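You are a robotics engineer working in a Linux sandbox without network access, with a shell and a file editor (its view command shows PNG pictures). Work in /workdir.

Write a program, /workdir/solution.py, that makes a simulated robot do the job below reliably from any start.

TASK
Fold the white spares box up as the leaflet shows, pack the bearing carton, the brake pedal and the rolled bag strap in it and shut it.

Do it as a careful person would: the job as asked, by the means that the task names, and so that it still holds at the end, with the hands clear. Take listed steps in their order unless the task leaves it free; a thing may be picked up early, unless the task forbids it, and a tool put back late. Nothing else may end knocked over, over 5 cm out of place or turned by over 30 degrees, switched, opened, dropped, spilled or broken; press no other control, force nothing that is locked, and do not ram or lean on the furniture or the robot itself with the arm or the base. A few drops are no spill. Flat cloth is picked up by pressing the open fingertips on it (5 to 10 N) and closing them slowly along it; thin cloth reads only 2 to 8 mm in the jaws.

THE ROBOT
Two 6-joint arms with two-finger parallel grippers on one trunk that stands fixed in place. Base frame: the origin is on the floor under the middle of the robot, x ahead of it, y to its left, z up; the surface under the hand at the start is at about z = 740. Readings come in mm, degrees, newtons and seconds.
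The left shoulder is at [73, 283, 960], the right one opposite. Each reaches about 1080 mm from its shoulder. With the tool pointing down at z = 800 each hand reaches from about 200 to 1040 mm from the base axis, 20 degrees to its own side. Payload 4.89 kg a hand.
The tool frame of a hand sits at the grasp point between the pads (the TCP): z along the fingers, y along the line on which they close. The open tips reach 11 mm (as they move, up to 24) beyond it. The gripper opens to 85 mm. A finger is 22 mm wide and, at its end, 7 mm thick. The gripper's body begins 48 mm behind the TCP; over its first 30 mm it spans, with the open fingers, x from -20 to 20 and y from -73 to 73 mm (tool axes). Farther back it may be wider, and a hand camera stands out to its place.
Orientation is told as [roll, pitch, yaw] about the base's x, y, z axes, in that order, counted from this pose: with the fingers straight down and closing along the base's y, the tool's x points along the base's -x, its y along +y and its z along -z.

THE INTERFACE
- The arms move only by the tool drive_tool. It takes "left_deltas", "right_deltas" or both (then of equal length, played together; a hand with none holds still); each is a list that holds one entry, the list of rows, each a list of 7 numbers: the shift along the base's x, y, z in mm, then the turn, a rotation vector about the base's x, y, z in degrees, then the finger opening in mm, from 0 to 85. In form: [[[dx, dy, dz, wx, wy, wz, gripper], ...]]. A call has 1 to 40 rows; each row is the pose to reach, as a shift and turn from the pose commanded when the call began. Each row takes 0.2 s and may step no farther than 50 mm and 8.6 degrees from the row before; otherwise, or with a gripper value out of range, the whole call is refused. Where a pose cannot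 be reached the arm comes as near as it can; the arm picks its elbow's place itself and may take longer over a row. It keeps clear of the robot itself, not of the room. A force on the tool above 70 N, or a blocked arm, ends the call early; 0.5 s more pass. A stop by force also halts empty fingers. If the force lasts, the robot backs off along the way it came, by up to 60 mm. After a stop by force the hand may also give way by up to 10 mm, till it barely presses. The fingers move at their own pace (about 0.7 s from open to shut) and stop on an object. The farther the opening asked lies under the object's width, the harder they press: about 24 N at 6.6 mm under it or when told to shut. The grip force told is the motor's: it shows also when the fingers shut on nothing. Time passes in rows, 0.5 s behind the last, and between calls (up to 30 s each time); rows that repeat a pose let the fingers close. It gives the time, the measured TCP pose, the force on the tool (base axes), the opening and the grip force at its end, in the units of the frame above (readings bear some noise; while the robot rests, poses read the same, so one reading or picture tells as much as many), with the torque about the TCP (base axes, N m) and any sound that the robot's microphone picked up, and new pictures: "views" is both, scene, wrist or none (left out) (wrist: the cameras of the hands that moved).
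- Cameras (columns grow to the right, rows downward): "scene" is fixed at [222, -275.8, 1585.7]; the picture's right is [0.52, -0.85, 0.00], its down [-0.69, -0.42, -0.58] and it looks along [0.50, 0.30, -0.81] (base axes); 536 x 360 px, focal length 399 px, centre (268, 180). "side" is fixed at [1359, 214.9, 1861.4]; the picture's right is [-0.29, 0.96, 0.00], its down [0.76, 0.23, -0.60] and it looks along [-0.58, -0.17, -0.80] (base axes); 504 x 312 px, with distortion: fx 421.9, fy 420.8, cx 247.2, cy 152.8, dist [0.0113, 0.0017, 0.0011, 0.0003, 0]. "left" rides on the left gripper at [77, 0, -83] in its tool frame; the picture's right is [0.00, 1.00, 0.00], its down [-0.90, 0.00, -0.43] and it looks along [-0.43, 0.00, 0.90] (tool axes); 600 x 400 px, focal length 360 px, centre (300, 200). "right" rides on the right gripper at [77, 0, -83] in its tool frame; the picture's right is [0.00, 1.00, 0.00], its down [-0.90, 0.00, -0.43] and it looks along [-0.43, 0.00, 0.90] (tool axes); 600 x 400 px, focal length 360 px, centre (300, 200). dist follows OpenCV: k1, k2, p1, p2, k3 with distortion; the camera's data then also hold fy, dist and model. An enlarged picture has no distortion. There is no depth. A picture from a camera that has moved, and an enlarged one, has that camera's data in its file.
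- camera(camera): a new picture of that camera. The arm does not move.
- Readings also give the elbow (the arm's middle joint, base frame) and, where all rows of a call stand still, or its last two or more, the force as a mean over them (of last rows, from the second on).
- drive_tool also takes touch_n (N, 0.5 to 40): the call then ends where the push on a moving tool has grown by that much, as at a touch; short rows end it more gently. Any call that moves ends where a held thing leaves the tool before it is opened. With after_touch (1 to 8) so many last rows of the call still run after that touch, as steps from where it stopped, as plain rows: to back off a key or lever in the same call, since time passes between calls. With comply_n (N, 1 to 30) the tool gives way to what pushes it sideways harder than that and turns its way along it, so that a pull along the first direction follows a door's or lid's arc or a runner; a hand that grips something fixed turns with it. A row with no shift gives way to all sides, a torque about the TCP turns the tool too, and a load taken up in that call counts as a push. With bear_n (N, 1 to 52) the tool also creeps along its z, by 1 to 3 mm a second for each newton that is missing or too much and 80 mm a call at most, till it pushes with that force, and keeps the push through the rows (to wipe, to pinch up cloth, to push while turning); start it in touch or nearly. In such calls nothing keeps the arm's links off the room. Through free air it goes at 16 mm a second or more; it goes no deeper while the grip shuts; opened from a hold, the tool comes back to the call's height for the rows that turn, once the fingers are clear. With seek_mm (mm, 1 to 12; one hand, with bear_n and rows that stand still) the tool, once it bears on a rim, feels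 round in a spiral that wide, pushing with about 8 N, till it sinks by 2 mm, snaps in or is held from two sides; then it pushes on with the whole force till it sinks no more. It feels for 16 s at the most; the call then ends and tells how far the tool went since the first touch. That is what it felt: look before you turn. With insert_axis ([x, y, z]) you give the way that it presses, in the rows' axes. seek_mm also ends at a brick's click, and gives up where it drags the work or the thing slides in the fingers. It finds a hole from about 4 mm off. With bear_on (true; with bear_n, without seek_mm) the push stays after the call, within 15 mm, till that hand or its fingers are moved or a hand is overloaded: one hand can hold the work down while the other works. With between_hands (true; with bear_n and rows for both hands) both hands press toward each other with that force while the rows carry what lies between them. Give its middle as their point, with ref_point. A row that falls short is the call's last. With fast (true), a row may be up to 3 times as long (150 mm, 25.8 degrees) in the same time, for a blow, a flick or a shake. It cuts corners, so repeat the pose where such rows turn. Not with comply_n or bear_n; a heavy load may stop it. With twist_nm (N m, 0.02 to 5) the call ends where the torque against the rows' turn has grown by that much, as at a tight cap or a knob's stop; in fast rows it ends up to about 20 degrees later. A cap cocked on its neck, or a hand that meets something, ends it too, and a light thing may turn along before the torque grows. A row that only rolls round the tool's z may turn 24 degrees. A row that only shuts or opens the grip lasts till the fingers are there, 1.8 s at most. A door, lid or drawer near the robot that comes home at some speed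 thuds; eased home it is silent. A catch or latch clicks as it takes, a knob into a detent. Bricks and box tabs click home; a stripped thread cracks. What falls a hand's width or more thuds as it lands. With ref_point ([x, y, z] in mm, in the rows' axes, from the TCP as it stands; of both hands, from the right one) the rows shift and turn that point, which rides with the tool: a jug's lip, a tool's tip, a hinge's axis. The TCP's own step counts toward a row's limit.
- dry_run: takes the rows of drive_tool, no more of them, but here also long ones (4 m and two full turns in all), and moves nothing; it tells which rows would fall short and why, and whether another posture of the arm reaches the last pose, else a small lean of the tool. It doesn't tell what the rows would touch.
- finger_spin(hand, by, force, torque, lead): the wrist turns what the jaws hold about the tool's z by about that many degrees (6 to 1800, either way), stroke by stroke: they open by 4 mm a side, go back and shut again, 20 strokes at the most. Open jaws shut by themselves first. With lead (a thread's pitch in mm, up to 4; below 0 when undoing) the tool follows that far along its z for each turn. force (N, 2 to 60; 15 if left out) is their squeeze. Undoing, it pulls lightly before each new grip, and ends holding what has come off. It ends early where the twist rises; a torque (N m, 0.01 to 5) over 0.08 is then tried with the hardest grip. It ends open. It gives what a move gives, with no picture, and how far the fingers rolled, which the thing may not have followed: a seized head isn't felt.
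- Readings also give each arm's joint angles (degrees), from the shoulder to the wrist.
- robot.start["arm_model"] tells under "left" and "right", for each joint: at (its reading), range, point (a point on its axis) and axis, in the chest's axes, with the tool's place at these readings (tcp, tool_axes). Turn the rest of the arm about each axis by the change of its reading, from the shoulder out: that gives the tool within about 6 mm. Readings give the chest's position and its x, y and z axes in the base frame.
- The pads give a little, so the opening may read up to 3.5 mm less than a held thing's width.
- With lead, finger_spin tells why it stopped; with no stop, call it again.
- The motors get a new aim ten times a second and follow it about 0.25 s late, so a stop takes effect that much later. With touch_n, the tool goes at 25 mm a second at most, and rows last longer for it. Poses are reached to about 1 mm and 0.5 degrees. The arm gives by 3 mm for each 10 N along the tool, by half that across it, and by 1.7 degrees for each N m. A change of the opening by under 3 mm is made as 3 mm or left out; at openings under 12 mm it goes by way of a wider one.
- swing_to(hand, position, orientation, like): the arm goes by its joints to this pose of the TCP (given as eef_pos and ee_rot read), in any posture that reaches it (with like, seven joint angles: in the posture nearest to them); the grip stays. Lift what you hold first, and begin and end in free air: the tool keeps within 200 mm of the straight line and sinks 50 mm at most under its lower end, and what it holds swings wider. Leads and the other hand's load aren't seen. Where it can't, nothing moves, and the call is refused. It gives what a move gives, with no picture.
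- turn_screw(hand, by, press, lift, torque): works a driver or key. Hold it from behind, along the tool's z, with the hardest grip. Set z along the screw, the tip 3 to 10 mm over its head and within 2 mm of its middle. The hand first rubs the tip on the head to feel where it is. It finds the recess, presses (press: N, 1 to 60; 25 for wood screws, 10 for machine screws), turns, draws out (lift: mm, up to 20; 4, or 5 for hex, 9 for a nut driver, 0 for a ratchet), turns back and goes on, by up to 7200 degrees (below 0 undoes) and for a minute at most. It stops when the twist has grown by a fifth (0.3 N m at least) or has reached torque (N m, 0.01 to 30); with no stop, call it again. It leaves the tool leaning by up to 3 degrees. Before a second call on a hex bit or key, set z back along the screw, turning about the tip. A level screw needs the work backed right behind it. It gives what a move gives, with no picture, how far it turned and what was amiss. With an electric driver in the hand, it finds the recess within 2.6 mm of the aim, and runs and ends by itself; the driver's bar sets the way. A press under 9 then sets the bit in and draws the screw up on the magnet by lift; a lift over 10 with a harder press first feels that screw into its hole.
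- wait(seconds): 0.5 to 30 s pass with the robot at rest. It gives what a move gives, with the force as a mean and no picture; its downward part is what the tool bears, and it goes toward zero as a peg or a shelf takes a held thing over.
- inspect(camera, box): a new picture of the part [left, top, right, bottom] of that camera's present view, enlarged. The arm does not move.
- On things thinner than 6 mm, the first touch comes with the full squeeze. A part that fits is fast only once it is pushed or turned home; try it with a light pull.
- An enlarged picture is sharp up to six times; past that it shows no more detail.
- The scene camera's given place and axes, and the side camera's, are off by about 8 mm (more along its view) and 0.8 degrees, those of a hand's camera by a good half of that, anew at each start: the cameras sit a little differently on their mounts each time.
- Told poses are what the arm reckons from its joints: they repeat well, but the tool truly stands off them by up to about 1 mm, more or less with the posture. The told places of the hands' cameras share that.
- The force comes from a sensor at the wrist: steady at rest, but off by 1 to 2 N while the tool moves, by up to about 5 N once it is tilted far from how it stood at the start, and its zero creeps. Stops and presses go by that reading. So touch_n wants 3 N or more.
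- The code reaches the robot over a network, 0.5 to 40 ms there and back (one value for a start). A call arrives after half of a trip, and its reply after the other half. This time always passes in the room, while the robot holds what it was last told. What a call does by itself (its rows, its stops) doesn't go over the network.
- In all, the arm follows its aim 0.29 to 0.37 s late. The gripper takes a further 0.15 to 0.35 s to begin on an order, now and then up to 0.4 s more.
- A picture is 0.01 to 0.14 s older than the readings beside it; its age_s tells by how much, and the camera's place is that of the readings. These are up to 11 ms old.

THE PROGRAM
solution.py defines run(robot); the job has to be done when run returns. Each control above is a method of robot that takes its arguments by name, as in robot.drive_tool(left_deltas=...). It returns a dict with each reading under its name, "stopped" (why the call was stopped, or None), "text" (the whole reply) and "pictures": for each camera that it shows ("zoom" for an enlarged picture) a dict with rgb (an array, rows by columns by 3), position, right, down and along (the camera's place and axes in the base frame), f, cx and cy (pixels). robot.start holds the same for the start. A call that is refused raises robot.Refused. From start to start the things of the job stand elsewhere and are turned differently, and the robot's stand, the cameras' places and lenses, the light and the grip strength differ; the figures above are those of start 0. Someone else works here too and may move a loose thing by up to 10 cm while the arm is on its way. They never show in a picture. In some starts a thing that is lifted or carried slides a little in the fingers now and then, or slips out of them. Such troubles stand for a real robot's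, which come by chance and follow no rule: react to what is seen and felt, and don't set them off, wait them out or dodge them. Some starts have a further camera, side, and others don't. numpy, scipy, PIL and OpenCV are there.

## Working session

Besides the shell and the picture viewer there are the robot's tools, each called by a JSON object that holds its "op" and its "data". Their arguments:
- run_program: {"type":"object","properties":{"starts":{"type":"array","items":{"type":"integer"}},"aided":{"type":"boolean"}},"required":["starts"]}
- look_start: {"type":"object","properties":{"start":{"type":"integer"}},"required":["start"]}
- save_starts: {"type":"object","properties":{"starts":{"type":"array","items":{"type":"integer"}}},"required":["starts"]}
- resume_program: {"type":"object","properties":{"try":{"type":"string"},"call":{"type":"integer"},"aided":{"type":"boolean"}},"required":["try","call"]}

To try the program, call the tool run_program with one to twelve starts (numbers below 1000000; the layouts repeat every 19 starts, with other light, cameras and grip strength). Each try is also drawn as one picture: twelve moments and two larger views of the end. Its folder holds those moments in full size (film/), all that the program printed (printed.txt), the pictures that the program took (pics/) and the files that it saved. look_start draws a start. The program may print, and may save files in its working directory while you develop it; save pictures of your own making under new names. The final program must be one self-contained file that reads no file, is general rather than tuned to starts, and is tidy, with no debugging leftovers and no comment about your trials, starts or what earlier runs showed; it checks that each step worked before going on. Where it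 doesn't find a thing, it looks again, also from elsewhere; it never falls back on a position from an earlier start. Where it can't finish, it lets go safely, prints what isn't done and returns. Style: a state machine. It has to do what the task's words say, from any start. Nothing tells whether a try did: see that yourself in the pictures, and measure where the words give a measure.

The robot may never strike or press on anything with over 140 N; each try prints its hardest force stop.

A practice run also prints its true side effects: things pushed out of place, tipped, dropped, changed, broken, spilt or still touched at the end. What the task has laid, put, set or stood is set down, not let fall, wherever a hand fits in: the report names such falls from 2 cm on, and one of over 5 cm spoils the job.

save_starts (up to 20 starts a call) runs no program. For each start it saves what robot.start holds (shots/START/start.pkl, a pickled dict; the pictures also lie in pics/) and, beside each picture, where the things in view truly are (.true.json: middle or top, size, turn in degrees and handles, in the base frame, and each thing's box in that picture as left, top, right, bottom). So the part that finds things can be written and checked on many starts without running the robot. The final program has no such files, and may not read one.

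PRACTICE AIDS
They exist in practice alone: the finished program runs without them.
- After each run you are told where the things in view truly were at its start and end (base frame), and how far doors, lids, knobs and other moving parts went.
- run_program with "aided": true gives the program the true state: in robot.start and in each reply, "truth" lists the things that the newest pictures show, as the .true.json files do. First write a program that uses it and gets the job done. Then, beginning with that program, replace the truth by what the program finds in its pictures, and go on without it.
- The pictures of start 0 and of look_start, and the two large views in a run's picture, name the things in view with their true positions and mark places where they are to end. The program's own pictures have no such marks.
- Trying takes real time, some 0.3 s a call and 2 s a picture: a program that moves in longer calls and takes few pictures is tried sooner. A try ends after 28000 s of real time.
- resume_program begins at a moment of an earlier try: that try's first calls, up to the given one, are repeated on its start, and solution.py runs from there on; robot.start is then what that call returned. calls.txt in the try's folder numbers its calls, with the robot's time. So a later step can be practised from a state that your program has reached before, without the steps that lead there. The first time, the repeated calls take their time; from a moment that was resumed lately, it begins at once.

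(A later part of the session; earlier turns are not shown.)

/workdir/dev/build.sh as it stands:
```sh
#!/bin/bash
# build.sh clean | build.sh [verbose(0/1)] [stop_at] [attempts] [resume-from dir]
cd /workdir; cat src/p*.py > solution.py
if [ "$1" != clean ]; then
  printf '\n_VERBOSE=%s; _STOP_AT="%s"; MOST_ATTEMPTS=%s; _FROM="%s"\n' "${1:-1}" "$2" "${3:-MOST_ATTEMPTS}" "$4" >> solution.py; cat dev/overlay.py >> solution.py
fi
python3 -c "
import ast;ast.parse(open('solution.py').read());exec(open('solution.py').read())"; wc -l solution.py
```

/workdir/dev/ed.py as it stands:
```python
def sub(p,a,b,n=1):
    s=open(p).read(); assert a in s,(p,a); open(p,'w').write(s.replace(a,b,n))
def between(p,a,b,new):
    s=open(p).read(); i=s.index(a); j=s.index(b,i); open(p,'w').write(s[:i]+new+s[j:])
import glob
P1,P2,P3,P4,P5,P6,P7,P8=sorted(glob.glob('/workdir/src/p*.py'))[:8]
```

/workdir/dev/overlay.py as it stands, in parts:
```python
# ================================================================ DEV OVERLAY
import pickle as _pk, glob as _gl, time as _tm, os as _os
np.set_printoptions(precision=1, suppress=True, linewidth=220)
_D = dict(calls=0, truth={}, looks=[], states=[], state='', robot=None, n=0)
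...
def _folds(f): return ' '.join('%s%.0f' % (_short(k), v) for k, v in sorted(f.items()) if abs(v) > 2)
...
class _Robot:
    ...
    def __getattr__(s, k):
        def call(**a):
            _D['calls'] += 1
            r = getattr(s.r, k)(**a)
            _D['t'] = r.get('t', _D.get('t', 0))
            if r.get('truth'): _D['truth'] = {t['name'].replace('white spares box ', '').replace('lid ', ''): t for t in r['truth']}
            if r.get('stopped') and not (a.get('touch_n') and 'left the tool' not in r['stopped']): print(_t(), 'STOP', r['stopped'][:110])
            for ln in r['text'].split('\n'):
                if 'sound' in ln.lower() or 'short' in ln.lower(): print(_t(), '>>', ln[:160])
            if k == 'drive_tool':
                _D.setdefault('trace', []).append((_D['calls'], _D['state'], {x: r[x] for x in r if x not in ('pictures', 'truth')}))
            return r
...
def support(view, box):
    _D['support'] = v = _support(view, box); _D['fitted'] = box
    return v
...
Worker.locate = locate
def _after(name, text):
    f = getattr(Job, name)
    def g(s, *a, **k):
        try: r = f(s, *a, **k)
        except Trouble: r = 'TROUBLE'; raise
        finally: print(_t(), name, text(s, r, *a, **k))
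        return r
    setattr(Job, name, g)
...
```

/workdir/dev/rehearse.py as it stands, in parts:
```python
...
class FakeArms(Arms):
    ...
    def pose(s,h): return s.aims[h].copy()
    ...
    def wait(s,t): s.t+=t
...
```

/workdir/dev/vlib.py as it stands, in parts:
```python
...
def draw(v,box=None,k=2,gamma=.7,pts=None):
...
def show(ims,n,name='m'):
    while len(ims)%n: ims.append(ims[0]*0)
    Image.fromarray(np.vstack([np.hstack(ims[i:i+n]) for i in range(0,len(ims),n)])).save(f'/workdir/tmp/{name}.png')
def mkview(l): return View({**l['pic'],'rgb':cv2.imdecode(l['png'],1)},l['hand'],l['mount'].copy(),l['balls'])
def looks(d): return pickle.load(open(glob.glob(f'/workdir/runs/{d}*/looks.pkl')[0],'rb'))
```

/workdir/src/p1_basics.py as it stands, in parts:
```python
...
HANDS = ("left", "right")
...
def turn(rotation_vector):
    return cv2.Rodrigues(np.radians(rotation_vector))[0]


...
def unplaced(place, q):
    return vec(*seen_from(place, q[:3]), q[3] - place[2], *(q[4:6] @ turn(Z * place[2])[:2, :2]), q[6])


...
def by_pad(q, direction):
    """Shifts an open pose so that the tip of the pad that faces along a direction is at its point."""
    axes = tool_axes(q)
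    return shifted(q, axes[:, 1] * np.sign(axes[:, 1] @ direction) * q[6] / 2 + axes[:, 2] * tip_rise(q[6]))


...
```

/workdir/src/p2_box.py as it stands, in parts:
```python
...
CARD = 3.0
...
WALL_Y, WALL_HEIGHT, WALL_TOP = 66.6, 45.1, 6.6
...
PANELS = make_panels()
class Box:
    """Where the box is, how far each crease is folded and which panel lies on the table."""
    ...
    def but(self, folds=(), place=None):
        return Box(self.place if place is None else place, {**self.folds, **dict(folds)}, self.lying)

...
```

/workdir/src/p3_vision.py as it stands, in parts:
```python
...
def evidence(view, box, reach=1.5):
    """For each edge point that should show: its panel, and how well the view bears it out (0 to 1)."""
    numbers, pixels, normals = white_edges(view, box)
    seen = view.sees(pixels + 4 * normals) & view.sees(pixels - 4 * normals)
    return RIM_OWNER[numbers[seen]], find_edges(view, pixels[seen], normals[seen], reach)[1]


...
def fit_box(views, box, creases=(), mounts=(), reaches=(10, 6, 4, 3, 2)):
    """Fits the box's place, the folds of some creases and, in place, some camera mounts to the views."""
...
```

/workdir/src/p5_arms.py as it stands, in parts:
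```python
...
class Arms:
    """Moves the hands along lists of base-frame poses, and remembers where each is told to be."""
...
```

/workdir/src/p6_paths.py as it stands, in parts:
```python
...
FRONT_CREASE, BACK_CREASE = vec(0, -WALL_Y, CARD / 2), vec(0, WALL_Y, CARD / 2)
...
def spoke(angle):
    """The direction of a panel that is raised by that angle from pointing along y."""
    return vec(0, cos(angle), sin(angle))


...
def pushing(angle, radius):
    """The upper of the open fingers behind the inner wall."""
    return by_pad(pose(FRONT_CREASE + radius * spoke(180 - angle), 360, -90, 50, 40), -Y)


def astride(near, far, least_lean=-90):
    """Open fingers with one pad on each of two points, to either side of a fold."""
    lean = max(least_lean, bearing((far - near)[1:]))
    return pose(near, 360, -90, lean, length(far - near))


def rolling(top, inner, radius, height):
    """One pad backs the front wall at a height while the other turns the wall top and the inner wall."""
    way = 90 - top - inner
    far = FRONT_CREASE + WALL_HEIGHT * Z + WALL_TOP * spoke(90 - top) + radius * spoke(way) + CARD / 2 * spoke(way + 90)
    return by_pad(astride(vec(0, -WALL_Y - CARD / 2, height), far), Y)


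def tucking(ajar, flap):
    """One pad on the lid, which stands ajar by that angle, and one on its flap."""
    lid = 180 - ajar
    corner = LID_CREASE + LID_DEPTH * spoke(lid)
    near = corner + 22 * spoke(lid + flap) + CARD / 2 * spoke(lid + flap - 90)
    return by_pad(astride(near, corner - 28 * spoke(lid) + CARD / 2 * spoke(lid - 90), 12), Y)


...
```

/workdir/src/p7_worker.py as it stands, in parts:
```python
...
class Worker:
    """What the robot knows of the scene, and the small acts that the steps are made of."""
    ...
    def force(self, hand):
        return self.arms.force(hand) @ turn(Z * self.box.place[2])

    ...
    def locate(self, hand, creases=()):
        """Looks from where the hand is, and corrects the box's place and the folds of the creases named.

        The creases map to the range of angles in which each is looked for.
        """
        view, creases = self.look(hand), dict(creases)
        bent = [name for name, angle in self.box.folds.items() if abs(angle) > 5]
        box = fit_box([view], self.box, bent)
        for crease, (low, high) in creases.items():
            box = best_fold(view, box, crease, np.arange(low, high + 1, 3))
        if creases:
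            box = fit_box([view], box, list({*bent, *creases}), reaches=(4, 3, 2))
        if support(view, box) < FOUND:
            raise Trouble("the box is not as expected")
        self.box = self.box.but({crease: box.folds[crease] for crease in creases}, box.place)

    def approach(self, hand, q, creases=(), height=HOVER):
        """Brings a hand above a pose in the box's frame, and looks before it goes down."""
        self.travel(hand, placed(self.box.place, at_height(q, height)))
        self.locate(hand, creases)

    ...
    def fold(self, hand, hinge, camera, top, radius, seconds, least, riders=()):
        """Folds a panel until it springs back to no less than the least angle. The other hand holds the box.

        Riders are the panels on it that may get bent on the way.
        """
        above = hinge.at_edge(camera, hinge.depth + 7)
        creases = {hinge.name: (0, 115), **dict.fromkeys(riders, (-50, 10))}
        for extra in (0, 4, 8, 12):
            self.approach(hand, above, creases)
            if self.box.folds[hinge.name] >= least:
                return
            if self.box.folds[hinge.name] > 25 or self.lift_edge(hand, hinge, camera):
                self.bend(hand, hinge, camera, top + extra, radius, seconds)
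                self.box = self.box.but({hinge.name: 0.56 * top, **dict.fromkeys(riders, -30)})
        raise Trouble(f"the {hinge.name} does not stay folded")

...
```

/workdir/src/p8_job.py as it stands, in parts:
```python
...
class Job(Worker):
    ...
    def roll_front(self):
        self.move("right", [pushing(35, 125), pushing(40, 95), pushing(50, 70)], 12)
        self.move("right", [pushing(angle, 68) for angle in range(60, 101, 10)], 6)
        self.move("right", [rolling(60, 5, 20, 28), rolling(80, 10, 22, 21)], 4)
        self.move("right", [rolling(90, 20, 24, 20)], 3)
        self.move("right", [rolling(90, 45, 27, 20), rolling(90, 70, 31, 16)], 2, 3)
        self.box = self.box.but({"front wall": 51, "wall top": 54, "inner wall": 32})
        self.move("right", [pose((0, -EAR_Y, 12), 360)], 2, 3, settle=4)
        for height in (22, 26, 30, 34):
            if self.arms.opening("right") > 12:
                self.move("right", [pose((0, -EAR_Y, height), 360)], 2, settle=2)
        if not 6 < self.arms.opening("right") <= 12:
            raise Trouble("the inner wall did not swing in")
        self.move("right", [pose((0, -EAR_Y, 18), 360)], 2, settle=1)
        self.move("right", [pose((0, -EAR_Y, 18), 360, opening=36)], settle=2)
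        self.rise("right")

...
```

{"op": "run_program", "data": {"starts": [1], "aided": true}}

```text
start 1: the program ran to its end; ended at 577 s after 270 calls; force stops 0; side effects: none; picture: runs/029_start1/film.png
truly, at the start (base frame, mm): white spares box middle [728.0, 69.0, 741.0], turned -124.0 degrees; bearing carton middle [509.0, -62.0, 749.0], turned -163.0 degrees; white spares box inside top [730.0, 68.0, 743.0], turned -124.0 degrees; brake pedal middle [621.0, -195.0, 748.0], turned 21.0 degrees; rolled bag strap middle [897.0, 262.0, 749.0], turned 11.0 degrees; white spares box left front ear middle [715.0, 215.0, 741.0], turned to -0.0 degrees (shut 90.0, open 0.0); white spares box right back ear middle [739.0, -75.0, 741.0], turned to 0.0 degrees (shut 90.0, open 0.0); white spares box right side middle [665.0, -26.0, 741.0], turned to 0.0 degrees (shut 90.0, open 0.0); white spares box right front ear middle [589.0, 25.0, 741.0], turned to -0.0 degrees (shut 90.0, open 0.0); white spares box inner wall middle [611.0, 147.0, 741.0], turned to 0.0 degrees (shut 90.0, open 0.0); white spares box right lid wing middle [817.0, -115.0, 741.0], turned to 0.0 degrees (shut 90.0, open 0.0); white spares box wall top middle [633.0, 133.0, 741.0], turned to -0.0 degrees (shut 90.0, open 0.0); white spares box left side middle [792.0, 164.0, 741.0], turned to 0.0 degrees (shut 90.0, open 0.0); white spares box front wall middle [654.0, 119.0, 741.0], turned to -0.0 degrees (shut 90.0, open 0.0); white spares box back wall middle [803.0, 20.0, 741.0], turned to -0.0 degrees (shut 90.0, open 0.0); white spares box lid middle [873.0, -27.0, 741.0], turned to -0.0 degrees (shut 90.0, open 0.0)
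truly, at the end (base frame, mm): white spares box middle [579.0, -5.0, 742.0], turned -56.0 degrees; bearing carton middle [759.0, -194.0, 749.0], turned 125.0 degrees; white spares box inside top [581.0, -4.0, 743.0], turned -56.0 degrees; brake pedal middle [676.0, -197.0, 748.0], turned 34.0 degrees; rolled bag strap middle [897.0, 262.0, 749.0], turned 11.0 degrees; white spares box inner wall middle [511.0, -52.0, 791.0], turned to 65.1 degrees (shut 90.0, open 0.0); white spares box wall top middle [496.0, -62.0, 775.0], turned to 38.9 degrees (shut 90.0, open 0.0); white spares box front wall middle [510.0, -53.0, 757.0], turned to 41.6 degrees (shut 90.0, open 0.0); white spares box left front ear middle [490.0, 10.0, 764.0], turned to 87.2 degrees (shut 90.0, open 0.0); white spares box right front ear middle [561.0, -94.0, 764.0], turned to 87.2 degrees (shut 90.0, open 0.0); white spares box left side middle [528.0, 70.0, 764.0], turned to 90.7 degrees (shut 90.0, open 0.0); white spares box right side middle [631.0, -81.0, 764.0], turned to 90.7 degrees (shut 90.0, open 0.0); white spares box right back ear middle [672.0, -22.0, 764.0], turned to 81.8 degrees (shut 90.0, open 0.0); white spares box left back ear middle [598.0, 88.0, 764.0], turned to 79.0 degrees (shut 90.0, open 0.0); white spares box back wall middle [653.0, 45.0, 742.0], turned to -0.1 degrees (shut 90.0, open 0.0); white spares box lid middle [722.0, 92.0, 742.0], turned to 0.0 degrees (shut 90.0, open 0.0)
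truly, parts that move: white spares box left front ear turns from 90 (shut) to 0 (open) degrees: -0 at the start, -68.1 to 153 on the way, 87.2 at the end; white spares box right back ear turns from 90 (shut) to 0 (open) degrees: 0 at the start, -68.9 to 153 on the way, 81.8 at the end; white spares box right side turns from 90 (shut) to 0 (open) degrees: 0 at the start, 0 to 157.6 on the way, 90.7 at the end; white spares box right front ear turns from 90 (shut) to 0 (open) degrees: -0 at the start, -68.9 to 154.2 on the way, 87.2 at the end; white spares box inner wall turns from 90 (shut) to 0 (open) degrees: 0 at the start, 0 to 113.1 on the way, 65.1 at the end; white spares box right lid wing turns from 90 (shut) to 0 (open) degrees: 0 at the start, 0 to 0 on the way, 0 at the end; white spares box wall top turns from 90 (shut) to 0 (open) degrees: -0 at the start, -0 to 71.3 on the way, 38.9 at the end; white spares box left side turns from 90 (shut) to 0 (open) degrees: 0 at the start, 0 to 157.3 on the way, 90.7 at the end
be-39 rfe-39 rs90
[140 317] hold l F[ 4.1  0.3 38.4] at[0.4 0.7 0.6]
[143 323] loc#27 r s0.91 [ 1.8 -1.2  0. ] rbe-38 rfe-39 | true d[-0.1 -1.5] yaw+0.4 lbe-38 lfe-38 ls94 rbe-39 rfe-39 rs90
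[152 346] loc#28 r s0.98 [-0.  0. -0.] rbe83 rfe81 | true d[-0.9 -0.9] yaw+0.4 lbe-38 lfe-38 ls94 rbe82 rfe80 rs87
[156 353] loc#29 r s0.91 [-2.   1.8  0.1]  | true d[-0.2 -1.3] yaw+0.3 lbe-38 lfe-38 ls94 rbe82 rfe80 rs87
[160 360] hold r F[-0.3  5.9 39.1] at[0.4 0.6 0.8]
[163 364] loc#30 l s0.96 [-0.5  0.1 -0. ] lbe-38 lfe-39 | true d[ 0.2 -1. ] yaw+0.4 lbe-38 lfe-38 ls94 rbe82 rfe80 rs87
[172 386] loc#31 l s0.98 [-0.4 -0.1 -0. ] lbe80 lfe80 | true d[ 0.3 -0.6] yaw+0.4 lbe79 lfe79 ls86 rbe82 rfe80 rs87
[175 396] ===== ears -> front cpu3
[178 401] loc#32 r s0.89 [-0.7 -1.2 -0.1] wt3 | true d[-0.  -0.7] yaw+0.5 lbe79 lfe79 ls86 rbe82 rfe80 rs87
[182 410] loc#33 l s0.81 [ 2.3  4.9 -0.1]  | true d[ 2.8 -5.3] yaw+0.6 lbe79 lfe79 ls86 rbe82 rfe80 rs87
[186 418] hold l F[-3.2  0.4 42. ] at[ 1.2 -0.4  0.4]
[189 421] loc#34 r s0.83 [-2.3 -5.2 -0. ]  | true d[-0.2 -0.5] yaw+0.6 lbe79 lfe79 ls86 rbe82 rfe80 rs87
[195 432] lift_edge r wall top True level -0.9
[199 437] loc#35 l s0.96 [-2.  1. -0.]  | true d[0.4 0.3] yaw-0.4 iw3 lbe79 lfe79 ls86 rbe82 rfe80 rs87 wt19
[203 444] hold l F[ 0.6  1.5 30.8] at[ 0.1 -0.   0.6]
[206 447] loc#36 r s0.94 [ 2.2  0.3 -0.1]  | true d[-0.7 -1.6] yaw-0.2 lbe79 lfe79 ls86 rbe82 rfe80 rs87 wt19
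[215 478] STOP stopped in row 2 (right hand): the held thing left the tool; the commanded pose is now the measured one
[221 488] roll_front 
[227 501] loc#37 r s0.64 [-1.3  0.7  0. ] fw47 | true d[ 0.6 -0.9] yaw-0.2 fw48 iw61 lbe79 lfe87 ls90 rbe82 rfe87 rs90 wt39
Trouble while folding the front wall: the tabs did not stay in their slots.
[241 523] ===== recover -> None cpu1
[244 528] loc#42 r s0.94 [-3.  -0.8 -0.3] fw50 wt30 | true d[ 0.7 -0.4] yaw-0.2 fw48 iw61 lbe79 lfe87 ls90 rbe82 rfe87 rs90 wt39
[247 534] loc#43 l s0.88 [-0.9 -0.1  0.1]  | true d[1.  0.4] yaw-0.3 fw48 iw61 lbe79 lfe87 ls90 rbe82 rfe87 rs90 wt39
[251 542] hold l F[ 0.5  1.4 30.5] at[-0.4 -0.   0.3]
[254 544] loc#44 r s0.96 [ 0.1  1.9 -0.1]  | true d[ 2.5 -0.8] yaw-0.2 fw48 iw61 lbe79 lfe87 ls90 rbe82 rfe87 rs90 wt39
[264 565] roll_front 
[270 577] loc#45 r s0.76 [5.8 2.7 0.1] fw39 | true d[-0.4 -0.9] yaw-0.3 fw42 iw65 lbe79 lfe87 ls91 rbe82 rfe87 rs91 wt39
Trouble while folding the front wall: the tabs did not stay in their slots.
Not done: folding the front wall and all that follows.
```

```bash
cd /workdir; head -32 runs/029_start1/printed.txt | cut -c1-170; cat > dev/tr.py <<'E'
# tr.py run first last : trace of drive calls in the box frame
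exec(open('/workdir/dev/vlib.py').read())
d=glob.glob(f'/workdir/runs/{sys.argv[1]}*')[0]; K=pickle.load(open(d+'/looks.pkl','rb'))
A=Arms.__new__(Arms)
for c,st,r in pickle.load(open(d+'/trace.pkl','rb')):
    if int(sys.argv[2])<=c<=int(sys.argv[3]):
        nx=[l for l in K if l['call']>c and l['box']] or K[-1:]; pl=nx[0]['box'][0]; A.reading=r
        print(c,'%.0f'%r['t'],*[' '.join(f"{h[0]}{unplaced(pl,A.pose(h))[[0,1,2,4,5]].round(1)} F{(A.force(h)@turn(Z*pl[2])).round(1)} o{r[h+'_opening']:.1f} g{r[h+'_grip_force']:.0f}".split()) for h in HANDS if A.pose(h)[2]<900],(r['stopped'] or '')[:50])
E
python3 dev/tr.py 029 206 226; cat runs/024_start1/printed.txt | cut -c1-200
```

```text
box [ 730.    69.4 -123.7] | true d[ 1.5 -1.4] yaw-0.3  site [580. -10. -55.] mounts [-4.9  3.4 10.9  0.3  0.1  0.4] [-7.1  4.4  1.2  0.2 -0.3 -0.2] spares [ 622.9 -195.1
[43 63] ===== survey -> first_side cpu7
[55 84] take l brake pedal [ 621. -195.  743.  201.    0.    0.] -> [ 676. -196.  743.  215.] now [ 676.1 -196.4   34. ] 
[68 110] take r bearing carton [511. -62. 743. 197.   0.   0.] -> [ 760. -196.  743.  125.] now [ 760.8 -195.3 -144. ] 
[73 121] loc#18 l s0.99 [-1.8  0.5  0.2]  | true d[0.9 0.4] yaw-0.5 
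[77 128] hold l F[-2.2 -1.  36.8] at[-0.5  0.2  0.5]
[80 135] loc#19 r s1.00 [ 1.7 -0.7 -0.1] rbe-20 | true d[ 1.2 -1.5] yaw-0.5 
[85 146] lift_edge r right side True level -0.9
[92 188] loc#20 r s0.88 [-0.6  0.8  0.1] rbe-40 rfe-40 rs94 | true d[ 0.2 -0.2] yaw-0.5 rbe-39 rfe-39 rs94
[95 200] ===== first_side -> slide cpu3
[98 204] loc#21 l s0.87 [-1.3  0.5 -0.2]  | true d[0.4 0.3] yaw-0.3 rbe-39 rfe-39 rs94
[105 218] loc#22 l s0.90 [ 0.9  0.2 -0. ]  | true d[ 0.5 -1.4] yaw+0.0 rbe-39 rfe-39 rs90
[107 223] ===== slide -> second_side cpu1
[110 230] loc#23 r s0.97 [ 0.1 -0.5 -0.1]  | true d[ 0.1 -1.2] yaw+0.2 rbe-39 rfe-39 rs90
[114 237] hold r F[ 0.3  0.9 40.2] at[ 0.6 -0.   0.5]
[117 242] loc#24 l s0.99 [-1.   0.6  0. ] lfe-24 ls-2 | true d[ 0.3 -0.2] yaw+0.2 rbe-39 rfe-39 rs90
[123 254] lift_edge l left side True level -0.9
[130 296] loc#25 l s0.96 [ 0.3 -0.9  0.1] lbe-38 lfe-42 ls93 | true d[ 0.2 -0.5] yaw+0.0 lbe-38 lfe-38 ls94 rbe-39 rfe-39 rs90
[133 306] ===== second_side -> ears cpu1
[136 310] loc#26 l s0.96 [-1.9  0.5 -0.4]  | true d[ 1.1 -0.1] yaw+0.4 lbe-38 lfe-38 ls94 rbe-39 rfe-39 rs90
[140 317] hold l F[ 4.1  0.3 38.4] at[0.4 0.7 0.6]
[143 323] loc#27 r s0.91 [ 1.8 -1.2  0. ] rbe-38 rfe-39 | true d[-0.1 -1.5] yaw+0.4 lbe-38 lfe-38 ls94 rbe-39 rfe-39 rs90
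[152 346] loc#28 r s0.98 [-0.  0. -0.] rbe83 rfe81 | true d[-0.9 -0.9] yaw+0.4 lbe-38 lfe-38 ls94 rbe82 rfe80 rs87
[156 353] loc#29 r s0.91 [-2.   1.8  0.1]  | true d[-0.2 -1.3] yaw+0.3 lbe-38 lfe-38 ls94 rbe82 rfe80 rs87
[160 360] hold r F[-0.3  5.9 39.1] at[0.4 0.6 0.8]
[163 364] loc#30 l s0.96 [-0.5  0.1 -0. ] lbe-38 lfe-39 | true d[ 0.2 -1. ] yaw+0.4 lbe-38 lfe-38 ls94 rbe82 rfe80 rs87
[172 386] loc#31 l s0.98 [-0.4 -0.1 -0. ] lbe80 lfe80 | true d[ 0.3 -0.6] yaw+0.4 lbe79 lfe79 ls86 rbe82 rfe80 rs87
[175 396] ===== ears -> front cpu3
[178 401] loc#32 r s0.89 [-0.7 -1.2 -0.1] wt3 | true d[-0.  -0.7] yaw+0.5 lbe79 lfe79 ls86 rbe82 rfe80 rs87
[182 410] loc#33 l s0.81 [ 2.3  4.9 -0.1]  | true d[ 2.8 -5.3] yaw+0.6 lbe79 lfe79 ls86 rbe82 rfe80 rs87
[186 418] hold l F[-3.2  0.4 42. ] at[ 1.2 -0.4  0.4]
[189 421] loc#34 r s0.83 [-2.3 -5.2 -0. ]  | true d[-0.2 -0.5] yaw+0.6 lbe79 lfe79 ls86 rbe82 rfe80 rs87
207 449 l[-1.1 32.9 7.3 -0.6 27.9] F[ 0.5 1.3 30.4] o0.0 g29 r[ -0.2 -185.5 89.6 -0. -45. ] F[-0.3 -0.9 -0.1] o36.5 g0 
208 452 l[-1.1 32.9 7.3 -0.6 27.9] F[ 0.6 1.4 30.6] o0.0 g29 r[ -0.2 -139. 16.6 -0.1 -45. ] F[-0.1 -1.4 -0.4] o36.5 g0 
209 459 l[-1.1 32.9 7.3 -0.6 27.9] F[ 1. 1.6 30.7] o0.0 g29 r[ -0.1 -26.7 72.7 -0.2 -20.9] F[ 0.2 -2.3 3.5] o36.7 g0 
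211 468 l[-1.2 32.9 7.3 -0.6 27.9] F[ 0.5 2. 30.3] o0.0 g28 r[ 0.1 -142.1 101.2 -0. -45.1] F[ 0.4 -0.7 -0.4] o36.5 g0 
212 471 l[-1.2 32.9 7.3 -0.6 27.9] F[ 0.6 1.4 31.2] o0.0 g29 r[ -0.4 -123.5 37.5 -0. -49.9] F[-0.1 -1.1 -0.2] o39.7 g0 
213 474 l[-1.2 32.9 7.3 -0.6 27.9] F[ 0.4 1.9 30.7] o0.0 g29 r[ -0.6 -67.3 51.8 -0. -50. ] F[ 0. -2.8 -0.4] o39.7 g0 
214 476 l[-1.2 32.9 7.3 -0.6 27.9] F[ 0.3 2.1 30.4] o0.0 g29 r[ -0.5 -53.4 38. -0. -44.2] F[-1.1 -6.4 9.5] o40.8 g3 
215 478 l[-1.2 33. 7.8 -0.6 27.8] F[-1.1 1.1 3.3] o0.0 g29 r[ -0.4 -52.5 29.5 0. -32.6] F[-0.2 -3.5 0. ] o36.7 g4 stopped in row 2 (right hand): the held thing left
216 479 l[-1.2 33.5 7.2 -0.4 27.7] F[-2.4 2.6 33.6] o0.0 g29 r[ -0.3 -52.3 29.7 0.1 -32.7] F[-1.2 -3.5 3.8] o36.7 g4 
217 482 l[-1.2 33.5 7.2 -0.4 27.7] F[-2.3 2.5 33.4] o0.0 g29 r[ 0. -58.3 19.4 0. -5.6] F[-0.8 -3.2 7.4] o20.0 g4 
218 484 l[-1.2 33.5 7.2 -0.5 27.7] F[-1.6 3.6 33.3] o0.0 g29 r[ 0.4 -64. 17.4 -0. 0.3] F[-0.2 -8.5 15.4] o9.2 g27 
219 485 l[-1.2 33.6 7.2 -0.4 27.7] F[-2.6 2.9 34. ] o0.0 g29 r[ 0.4 -64.1 17.4 -0. 0.1] F[ 1.3 -3.2 0.3] o9.2 g27 
220 487 l[-1.2 33.5 7.2 -0.4 27.7] F[-2.4 2.7 34. ] o0.0 g29 r[ -0.4 -62.4 18.5 -0.1 -0. ] F[1.1 0.7 2.1] o36.5 g1 
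221 488 l[-1.2 33.5 7.2 -0.4 27.8] F[-2.4 2.9 33.7] o0.0 g29 r[ 0.5 -63.2 79.6 -0.1 0.1] F[-0.3 -0.4 -0.4] o36.5 g0 
222 493 r[ 0.6 -62.5 79. -0. 0.2] F[ 0.1 -0.9 -0.1] o36.5 g0 
223 495 r[ 0.1 -61.3 53.2 -0. 0.2] F[-0.3 -0.5 0.8] o0.0 g29 
224 498 r[ 0.4 -58.9 47.7 0. -0.4] F[-1.5 -3.5 29.2] o0.0 g29 
225 500 
resumed [  0.   0. 740.] 0
0 t=272 l:[ 0.2 34.6 7.2]F[-0.9 1.8 32.5]o0.0 r:[ 0. -58.5 20.3]F[ 0.2 4.4 17.8]o19.2
31.6
z18 t=274 l:[ 0.3 34.5 7.3]F[-0.9 0.6 33.3]o0.0 r:[ -0. -58.7 20.4]F[-0.4 9.7 3.7]o19.2
     box [ 0. -0.  1.] -56.0 0 fw=89 iw=62 lbe=79 lfe=90 ls=90 rbe=81 rfe=90 rs=90 wt=96
z22 t=275 l:[ 0.3 34. 7.3]F[-1.5 -1.2 34. ]o0.0 r:[ 0.1 -59.4 20.5]F[ 0.2 11.4 -5.8]o19.2
     box [ 0. -0.  1.] -55.0 0 fw=89 iw=64 lbe=79 lfe=90 ls=90 rbe=81 rfe=90 rs=90 wt=95
z26 t=276 l:[ 0.6 33.4 7.7]F[-1.7 -2.2 35.7]o0.0 r:[ 0.3 -60.5 23.8]F[ 0.9 9.7 -7.4]o17.3
     box [ 0.9 -0.6  3. ] -55.0 1 bw=2 fw=88 iw=76 lbe=79 lfe=90 ls=90 rbe=81 rfe=90 rs=90 wt=87
z30 t=279 l:[ 0.5 33.3 7.8]F[-1.4 -2.9 37.9]o0.0 r:[ 0.1 -63.8 26.2]F[ -1.5 0.6 -10.6]o9.7
     box [ 0.3 -1.4  3. ] -56.0 2 bw=2 fw=90 iw=110 lbe=79 lfe=90 ls=90 rbe=81 rfe=90 rs=90 wt=70
z24 t=280 l:[ 0.5 33.4 7.2]F[-0.1 -2.2 34.2]o0.0 r:[ -0.2 -64.1 22.8]F[-2.1 -5. -1.8]o9.7
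     box [ 0.3 -1.4  1. ] -56.0 0 bw=1 fw=90 iw=109 lbe=79 lfe=90 ls=90 rbe=81 rfe=90 rs=90 wt=71
z18 t=282 l:[ 0.5 33.5 7.2]F[ 0.3 -1.4 33. ]o0.0 r:[ -0.2 -63.9 22.8]F[-1.4 -7.1 9.5]o9.2
     box [-0.5 -0.9  1. ] -56.0 0 bw=1 fw=90 iw=109 lbe=79 lfe=90 ls=90 rbe=81 rfe=90 rs=90 wt=71
z12 t=284 l:[ 0.4 33.6 7.2]F[ 0.4 -1.2 33. ]o0.0 r:[ -0.2 -63.8 22.7]F[ -1.9 -10.8 23.5]o9.2
     box [ 0. -0.  1.] -56.0 0 bw=1 fw=90 iw=109 lbe=79 lfe=90 ls=90 rbe=81 rfe=90 rs=90 wt=71
z8 t=285 l:[ 0.4 33.7 7.2]F[ 0.3 -0.2 33.2]o0.0 r:[ -0.2 -63.6 22.6]F[ -1.1 -14. 32.8]o9.2
     box [ 0. -0.  1.] -56.0 0 bw=1 fw=90 iw=108 lbe=79 lfe=90 ls=90 rbe=81 rfe=90 rs=90 wt=72
open t=287 l:[ 0.5 33.8 7.2]F[-0.8 -1.3 34.8]o0.0 r:[ -0. -58.1 12. ]F[ 0.3 -0.6 -0.1]o35.9
     box [ 0. -0.  1.] -56.0 0 bw=1 fw=90 iw=103 lbe=79 lfe=90 ls=90 rbe=81 rfe=90 rs=90 wt=76
     box [-1.3 -0.3  1. ] -56.0 0 fw=90 iw=103 lbe=79 lfe=90 ls=90 rbe=81 rfe=90 rs=90 wt=76
```

```bash
cd /workdir && tail -22 runs/023_start1/printed.txt | cut -c1-170; head -12 runs/025_start1/printed.txt | cut -c1-170; python3 -c "import mujoco" ; python3 - <<'E'
exec(open('/workdir/dev/vlib.py').read())
for a in ((60,5,20,28),(80,10,22,21),(90,20,24,20),(90,45,27,20),(90,70,31,16)): print(a,rolling(*a))
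print(pushing(100,68))
K=looks('029'); ims=[]
for i in (33,37,42,45):
    l=K[i]; ims.append(draw(mkview(l),Box(*l['box']),k=1))
show(ims,2)
E
```

```text
hold [-9.8  0.3 46.7] [ 0.5  1.  44.2] [ 1.   0.  -0.1]
r=45.3 t=228 l:[ 1. -76.9 6.6]F[ 0.7 2.3 44.3]o0.0 r:[ -0.2 -167.1 -1.1]F[ -1.1 -12.4 3.3]o0.0
lifted t=231 l:[ 0.9 -76.6 6.7]F[ 0.6 2.5 44.2]o0.0 r:[ 0. -139.7 40.6]F[ 1.2 -6. 2.4]o0.0
     box [-2.5 -1.9  2. ] -56.0 0 fw=1 lbe=79 lfe=79 ls=87 rbe=81 rfe=79 rs=86 wt=20
hold [-7.9 -1.  32.7] [-0.8  0.6 31.6] [-0.  -0.2  0.5]
raised t=249 l:[-0. 34.9 7.2]F[-1.2 1.6 32.9]o0.0 r:[ 0.1 -25.2 73.3]F[ 0.4 -1.6 3. ]o35.9
     box [0.6 0.8 1. ] -56.0 0 fw=84 iw=10 lbe=79 lfe=89 ls=84 rbe=81 rfe=89 rs=84 wt=51
100 t=263 l:[ 0.1 34.8 7.2]F[-1.5 1.3 32.9]o0.0 r:[ 0.1 -66.5 52. ]F[ 0.5 -2.4 -0.6]o38.9
     box [0.6 0.8 1. ] -56.0 0 fw=89 iw=2 lbe=79 lfe=91 ls=83 rbe=81 rfe=91 rs=83 wt=32
80 t=265 l:[ 0.1 34.8 7.1]F[-0.9 1.9 32.2]o0.0 r:[ -0.4 -53.9 37.9]F[-1.2 -6.4 8.5]o42.4
     box [0.6 0.8 1. ] -56.0 0 fw=92 iw=16 lbe=79 lfe=102 ls=84 rbe=81 rfe=100 rs=84 wt=61
90/20 t=266 l:[-0. 34.9 7.1]F[-0.6 1.6 32.1]o0.0 r:[ -0.4 -51.2 37.4]F[ 0.3 -5. 17.8]o38.3
     box [0.6 0.8 1. ] -56.0 0 fw=91 iw=39 lbe=79 lfe=101 ls=84 rbe=81 rfe=99 rs=84 wt=57
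90/45 t=268 l:[ 0. 34.9 7.2]F[-1.1 1.2 32.5]o0.0 r:[ -0. -52.9 25.4]F[0.4 0.4 4. ]o29.7
     box [0.6 0.8 1. ] -56.0 0 fw=90 iw=47 lbe=79 lfe=93 ls=89 rbe=81 rfe=93 rs=89 wt=84
90/70 t=270 l:[ 0. 35. 7.1]F[-0.9 1.6 32.6]o0.0 r:[ -0. -58.2 20.1]F[-0.2 -2.6 9.1]o19.2
     box [0.6 0.8 1. ] -56.0 0 fw=89 iw=60 lbe=79 lfe=90 ls=90 rbe=81 rfe=90 rs=90 wt=98
shut t=272 l:[-0. 34.9 7.1]F[-0.9 1.8 32.5]o0.0 r:[ -0. -58.5 20.3]F[ 0.2 4.4 17.8]o19.2
     box [0.6 0.8 1. ] -56.0 0 fw=89 iw=61 lbe=79 lfe=90 ls=90 rbe=81 rfe=90 rs=90 wt=97
open t=273 l:[ 0.1 34.8 7.2]F[-1.2 1.4 33.1]o0.0 r:[ 0.1 -58. 12.3]F[-1.2 0.5 2.8]o36.5
     box [0.6 0.8 1. ] -56.0 0 fw=88 iw=54 lbe=79 lfe=90 ls=90 rbe=81 rfe=90 rs=90 wt=96
     box [-1.4 -0.3  1. ] -56.0 0 fw=51 iw=32 lbe=79 lfe=87 ls=90 rbe=81 rfe=87 rs=90 wt=54
resumed [567.    2.1 740. ] -56.0
seat t=305 r:[ -0.1 -61.1 48.4]F[ 0.7 -1.1 8.7]o0.0
     box [0. 0. 1.] -56.0 0 fw=90 iw=98 lbe=79 ls=90 rbe=81 rs=90 wt=81
seat t=306 r:[ -0.1 -60.3 48.1]F[-0.8 -1.5 17.4]o0.0
     box [0. 0. 1.] -56.0 0 fw=90 iw=96 lbe=79 ls=90 rbe=81 rs=90 wt=83
seat t=308 r:[ -0.2 -59.9 47.2]F[-0.2 -1.7 23.8]o0.0
     box [0. 0. 1.] -56.0 0 fw=91 iw=88 lbe=79 ls=90 rbe=81 rs=90 wt=91
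     box [0. 0. 2.] -56.0 0 fw=89 iw=88 lbe=79 ls=90 rbe=81 rs=90 wt=91
hold [  1.7 -11.9  36.3] [-0.   3.2 32.4] [-0.4  0.2  0.4]
   resync left [-4.2  0.2  0.3  0.3 -0.2  0.4  0. ]
tilt t=329 l:[-92.5 87.2 63. ]F[-3.3 -6.3 2. ]o2.7 r:[ 29.7 186.1 7.1]F[ 0.3 3.7 32.7]o0.0
     box [-0.2 67.7 69. ] -56.0 91 bw=90 fw=89 iw=92 lbe=90 ls=91 l=1 rbe=90 rs=90 wt=88
(60, 5, 20, 28) [  0.   -54.64  43.   360.     0.   -52.08  40.2 ]
(80, 10, 22, 21) [  0.   -52.06  34.01 360.     0.   -43.28  41.2 ]
(90, 20, 24, 20) [  0.   -51.97  29.05 360.     0.   -32.43  36.92]
(90, 45, 27, 20) [  0.   -53.88  23.97 360.     0.   -16.87  29.52]
(90, 70, 31, 16) [  0.   -58.06  17.16 360.     0.    -5.63  20.21]
[ -0.   -66.6   52.26 360.     0.   -50.    40.  ]
```

View /workdir/tmp/m.png

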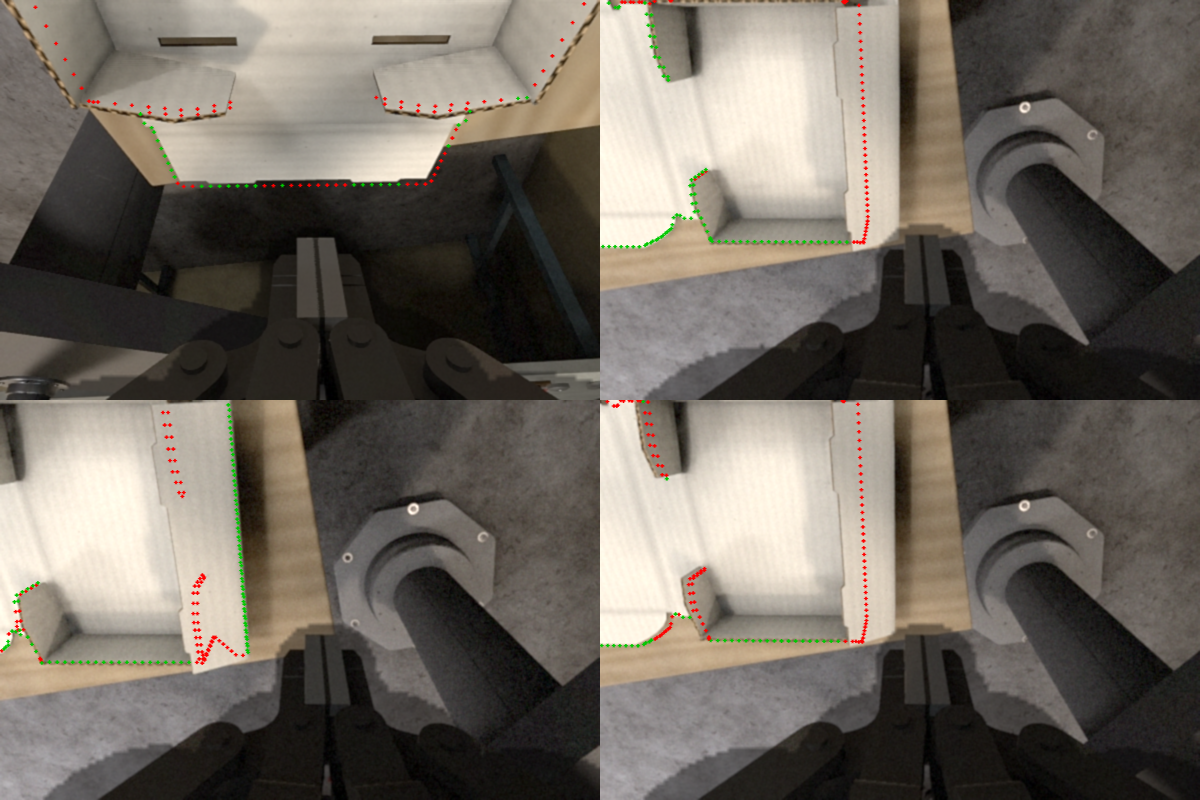

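```bash
cd /workdir && python3 - <<'E'
exec(open('/workdir/dev/vlib.py').read())
K=looks('029'); ims=[]
l=K[33]; v=mkview(l); b0=Box(*l['box']); T=l['truth']
tb=Box((*T['white spares box']['centre'][:2],T['white spares box']['yaw']),{k:t['now'] for k,t in T.items() if k in PANELS})
print(b0.place,{k:round(x) for k,x in b0.folds.items() if x})
bent=[n for n,a in b0.folds.items() if abs(a)>5]
for re in ((10,6,4,3,2),(4,3,2),(6,4,3,2)):
    b=fit_box([v],b0,bent,reaches=re); print(b.place,{k:round(x) for k,x in b.folds.items() if x},support(v,b),evidence(v,b)[1].sum())
    if len(ims)<1: ims.append(draw(v,b))
ims.append(draw(v,tb)); show([i[:500] for i in ims],1)
E
```

```text
[576.56 -10.62 -55.51] {'front wall': 2, 'wall top': 3, 'right side': 94, 'right front ear': 81, 'right back ear': 83, 'left side': 93, 'left front ear': 80, 'left back ear': 80}
[578.81  -5.71 -55.57] {'front wall': 2, 'wall top': 3, 'right side': 85, 'right front ear': 75, 'right back ear': 83, 'left side': 89, 'left front ear': 71, 'left back ear': 80} 0.8133066 101.66333
[579.05  -8.35 -54.95] {'front wall': 2, 'wall top': 3, 'right side': 88, 'right front ear': 75, 'right back ear': 83, 'left side': 85, 'left front ear': 76, 'left back ear': 80} 0.80463135 89.31408
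[579.85  -9.13 -55.44] {'front wall': 2, 'wall top': 3, 'right side': 90, 'right front ear': 73, 'right back ear': 83, 'left side': 84, 'left front ear': 76, 'left back ear': 80} 0.8154741 91.3331
```

View /workdir/tmp/m.png

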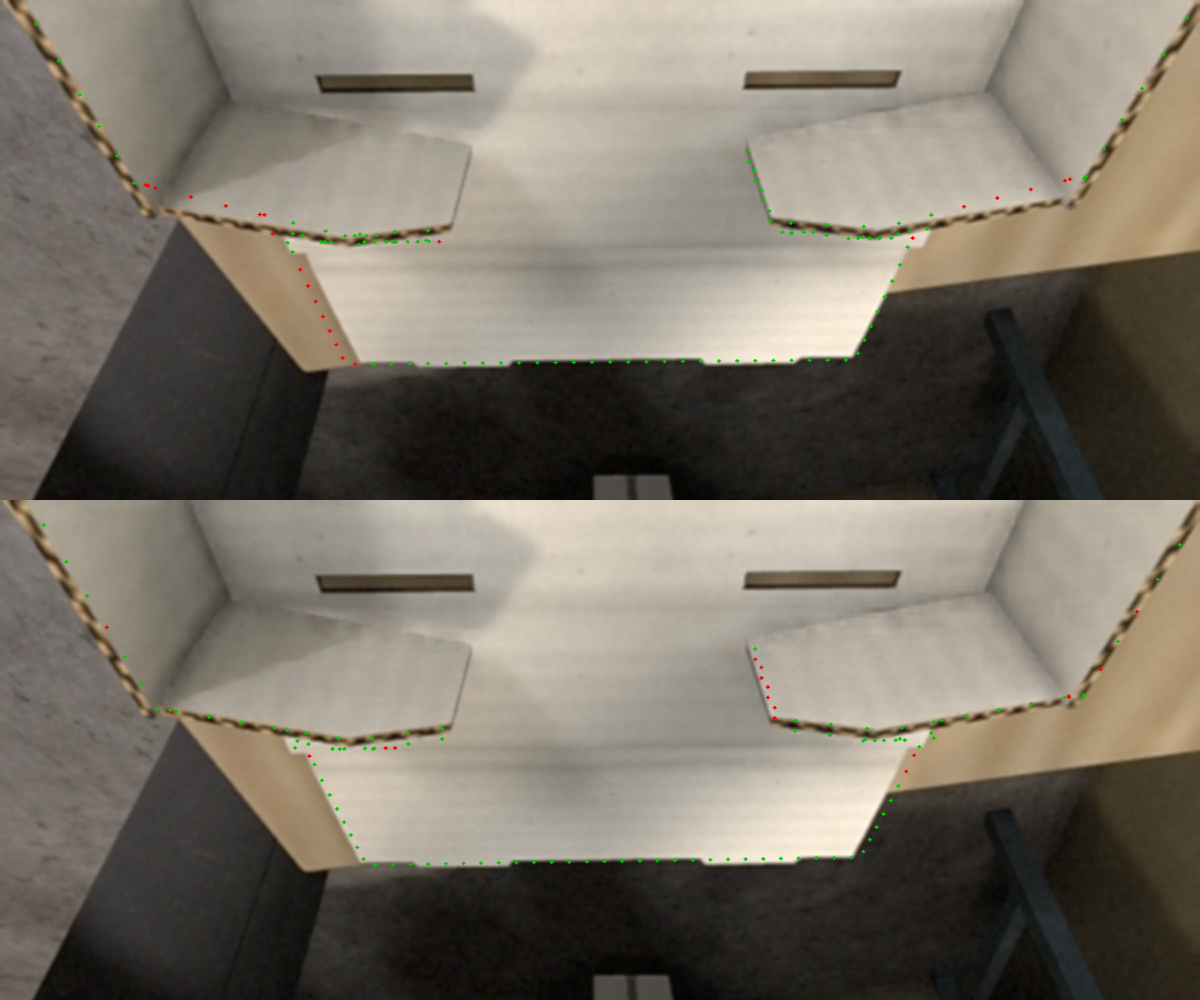

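```bash
cd /workdir && python3 - <<'E'
exec(open('dev/ed.py').read())
sub(P7,'''        self.box = self.box.but({crease: box.folds[crease] for crease in creases}, box.place)''','''        self.box = box.but({name: 0 for name, angle in box.folds.items() if abs(angle) < 8})''')
sub(P7,'''bent = [name for name, angle in self.box.folds.items() if abs(angle) > 5]''','''bent = [name for name, angle in self.box.folds.items() if angle]''')
sub(P7,'''        creases = {hinge.name: (0, 115), **dict.fromkeys(riders, (-50, 10))}
        for extra in (0, 4, 8, 12):
            self.approach(hand, above, creases)''','''        for extra in (0, 4, 8, 12):
            self.approach(hand, above, {hinge.name: (0, 115)})''')
sub(P7,'**dict.fromkeys(riders, -30)})','**dict.fromkeys(riders, -38)})')
between(P6,'def rolling(','def tucking','''def rolling(wall, top, inner, radius, height):
    """One pad backs the front wall at a height while the other turns the wall top and the inner wall."""
    up, way = 180 - wall, 180 - wall - top - inner
    near = FRONT_CREASE + height * spoke(up) + CARD / 2 * spoke(up + 90)
    far = FRONT_CREASE + WALL_HEIGHT * spoke(up) + WALL_TOP * spoke(up - top) + radius * spoke(way)
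    return by_pad(astride(near, far + CARD / 2 * spoke(way + 90)), Y)


''')
between(P8,'        self.move("right", [pushing(35, 125)','        self.box = self.box.but({"front wall": 51','''        self.move("right", [pushing(35, 125), pushing(40, 95), pushing(50, 78)], 12)
        self.move("right", [pushing(angle, 78) for angle in range(60, 91, 10)], 6)
        self.move("right", [rolling(80, 45, 3, 32, 44), rolling(78, 70, 3, 28, 30), rolling(76, 90, 3, 24, 25)], 3)
        self.move("right", [rolling(76, 105, 3, 22, 22)], 3)
        self.arms.wait(15)
        self.move("right", [rolling(89, 95, 5, 22, 21), rolling(89, 92, 20, 24, 20)], 3)
        self.move("right", [rolling(89, 92, 45, 27, 20), rolling(90, 90, 70, 31, 16)], 2, 3)
''')
sub('dev/overlay.py',"{x: r[x] for x in r if x not in ('pictures', 'truth')}))","{x: r[x] for x in r if x not in ('pictures', 'truth')} | {'folds': _folds({k: t['now'] for k, t in _D['truth'].items() if 'now' in t and k in PANELS})}))")
sub('dev/overlay.py',"def _after(","""_move = Worker.move
def move(s, hand, path, *a, **k):
    if sys._getframe(1).f_code.co_name not in _SPLIT: return _move(s, hand, path, *a, **k)
    for q in path: r = _move(s, hand, [q], *a, **k)
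    return r
Worker.move = move
def _after(""")
sub('dev/overlay.py','import pickle as _pk,','import sys, pickle as _pk,')
sub('dev/build.sh','''_FROM="%s"\\n' ''','''_FROM="%s"; _SPLIT="%s".split()\\n' ''')
sub('dev/build.sh','''"$4" >>''','''"$4" "$SPLIT" >>''')
sub('dev/tr.py',"(r['stopped'] or '')[:50])","(r['stopped'] or '')[:30],' '.join(w for w in r.get('folds','').split() if 'be' not in w))")
sub('dev/tr.py',"for h in HANDS if A.pose(h)[2]<900]","for h in HANDS if A.pose(h)[2]<900 and h[0] in (sys.argv+['lr'])[4]]")
E
SPLIT=roll_front dev/build.sh 1 gather 1; grep -n "^17[4-6]" runs/029_start1/calls.txt | cut -c1-100
```

```text
1718 solution.py
174:174 394.5 s drive_tool
175:175 395.5 s wait
176:176 399.8 s drive_tool
```

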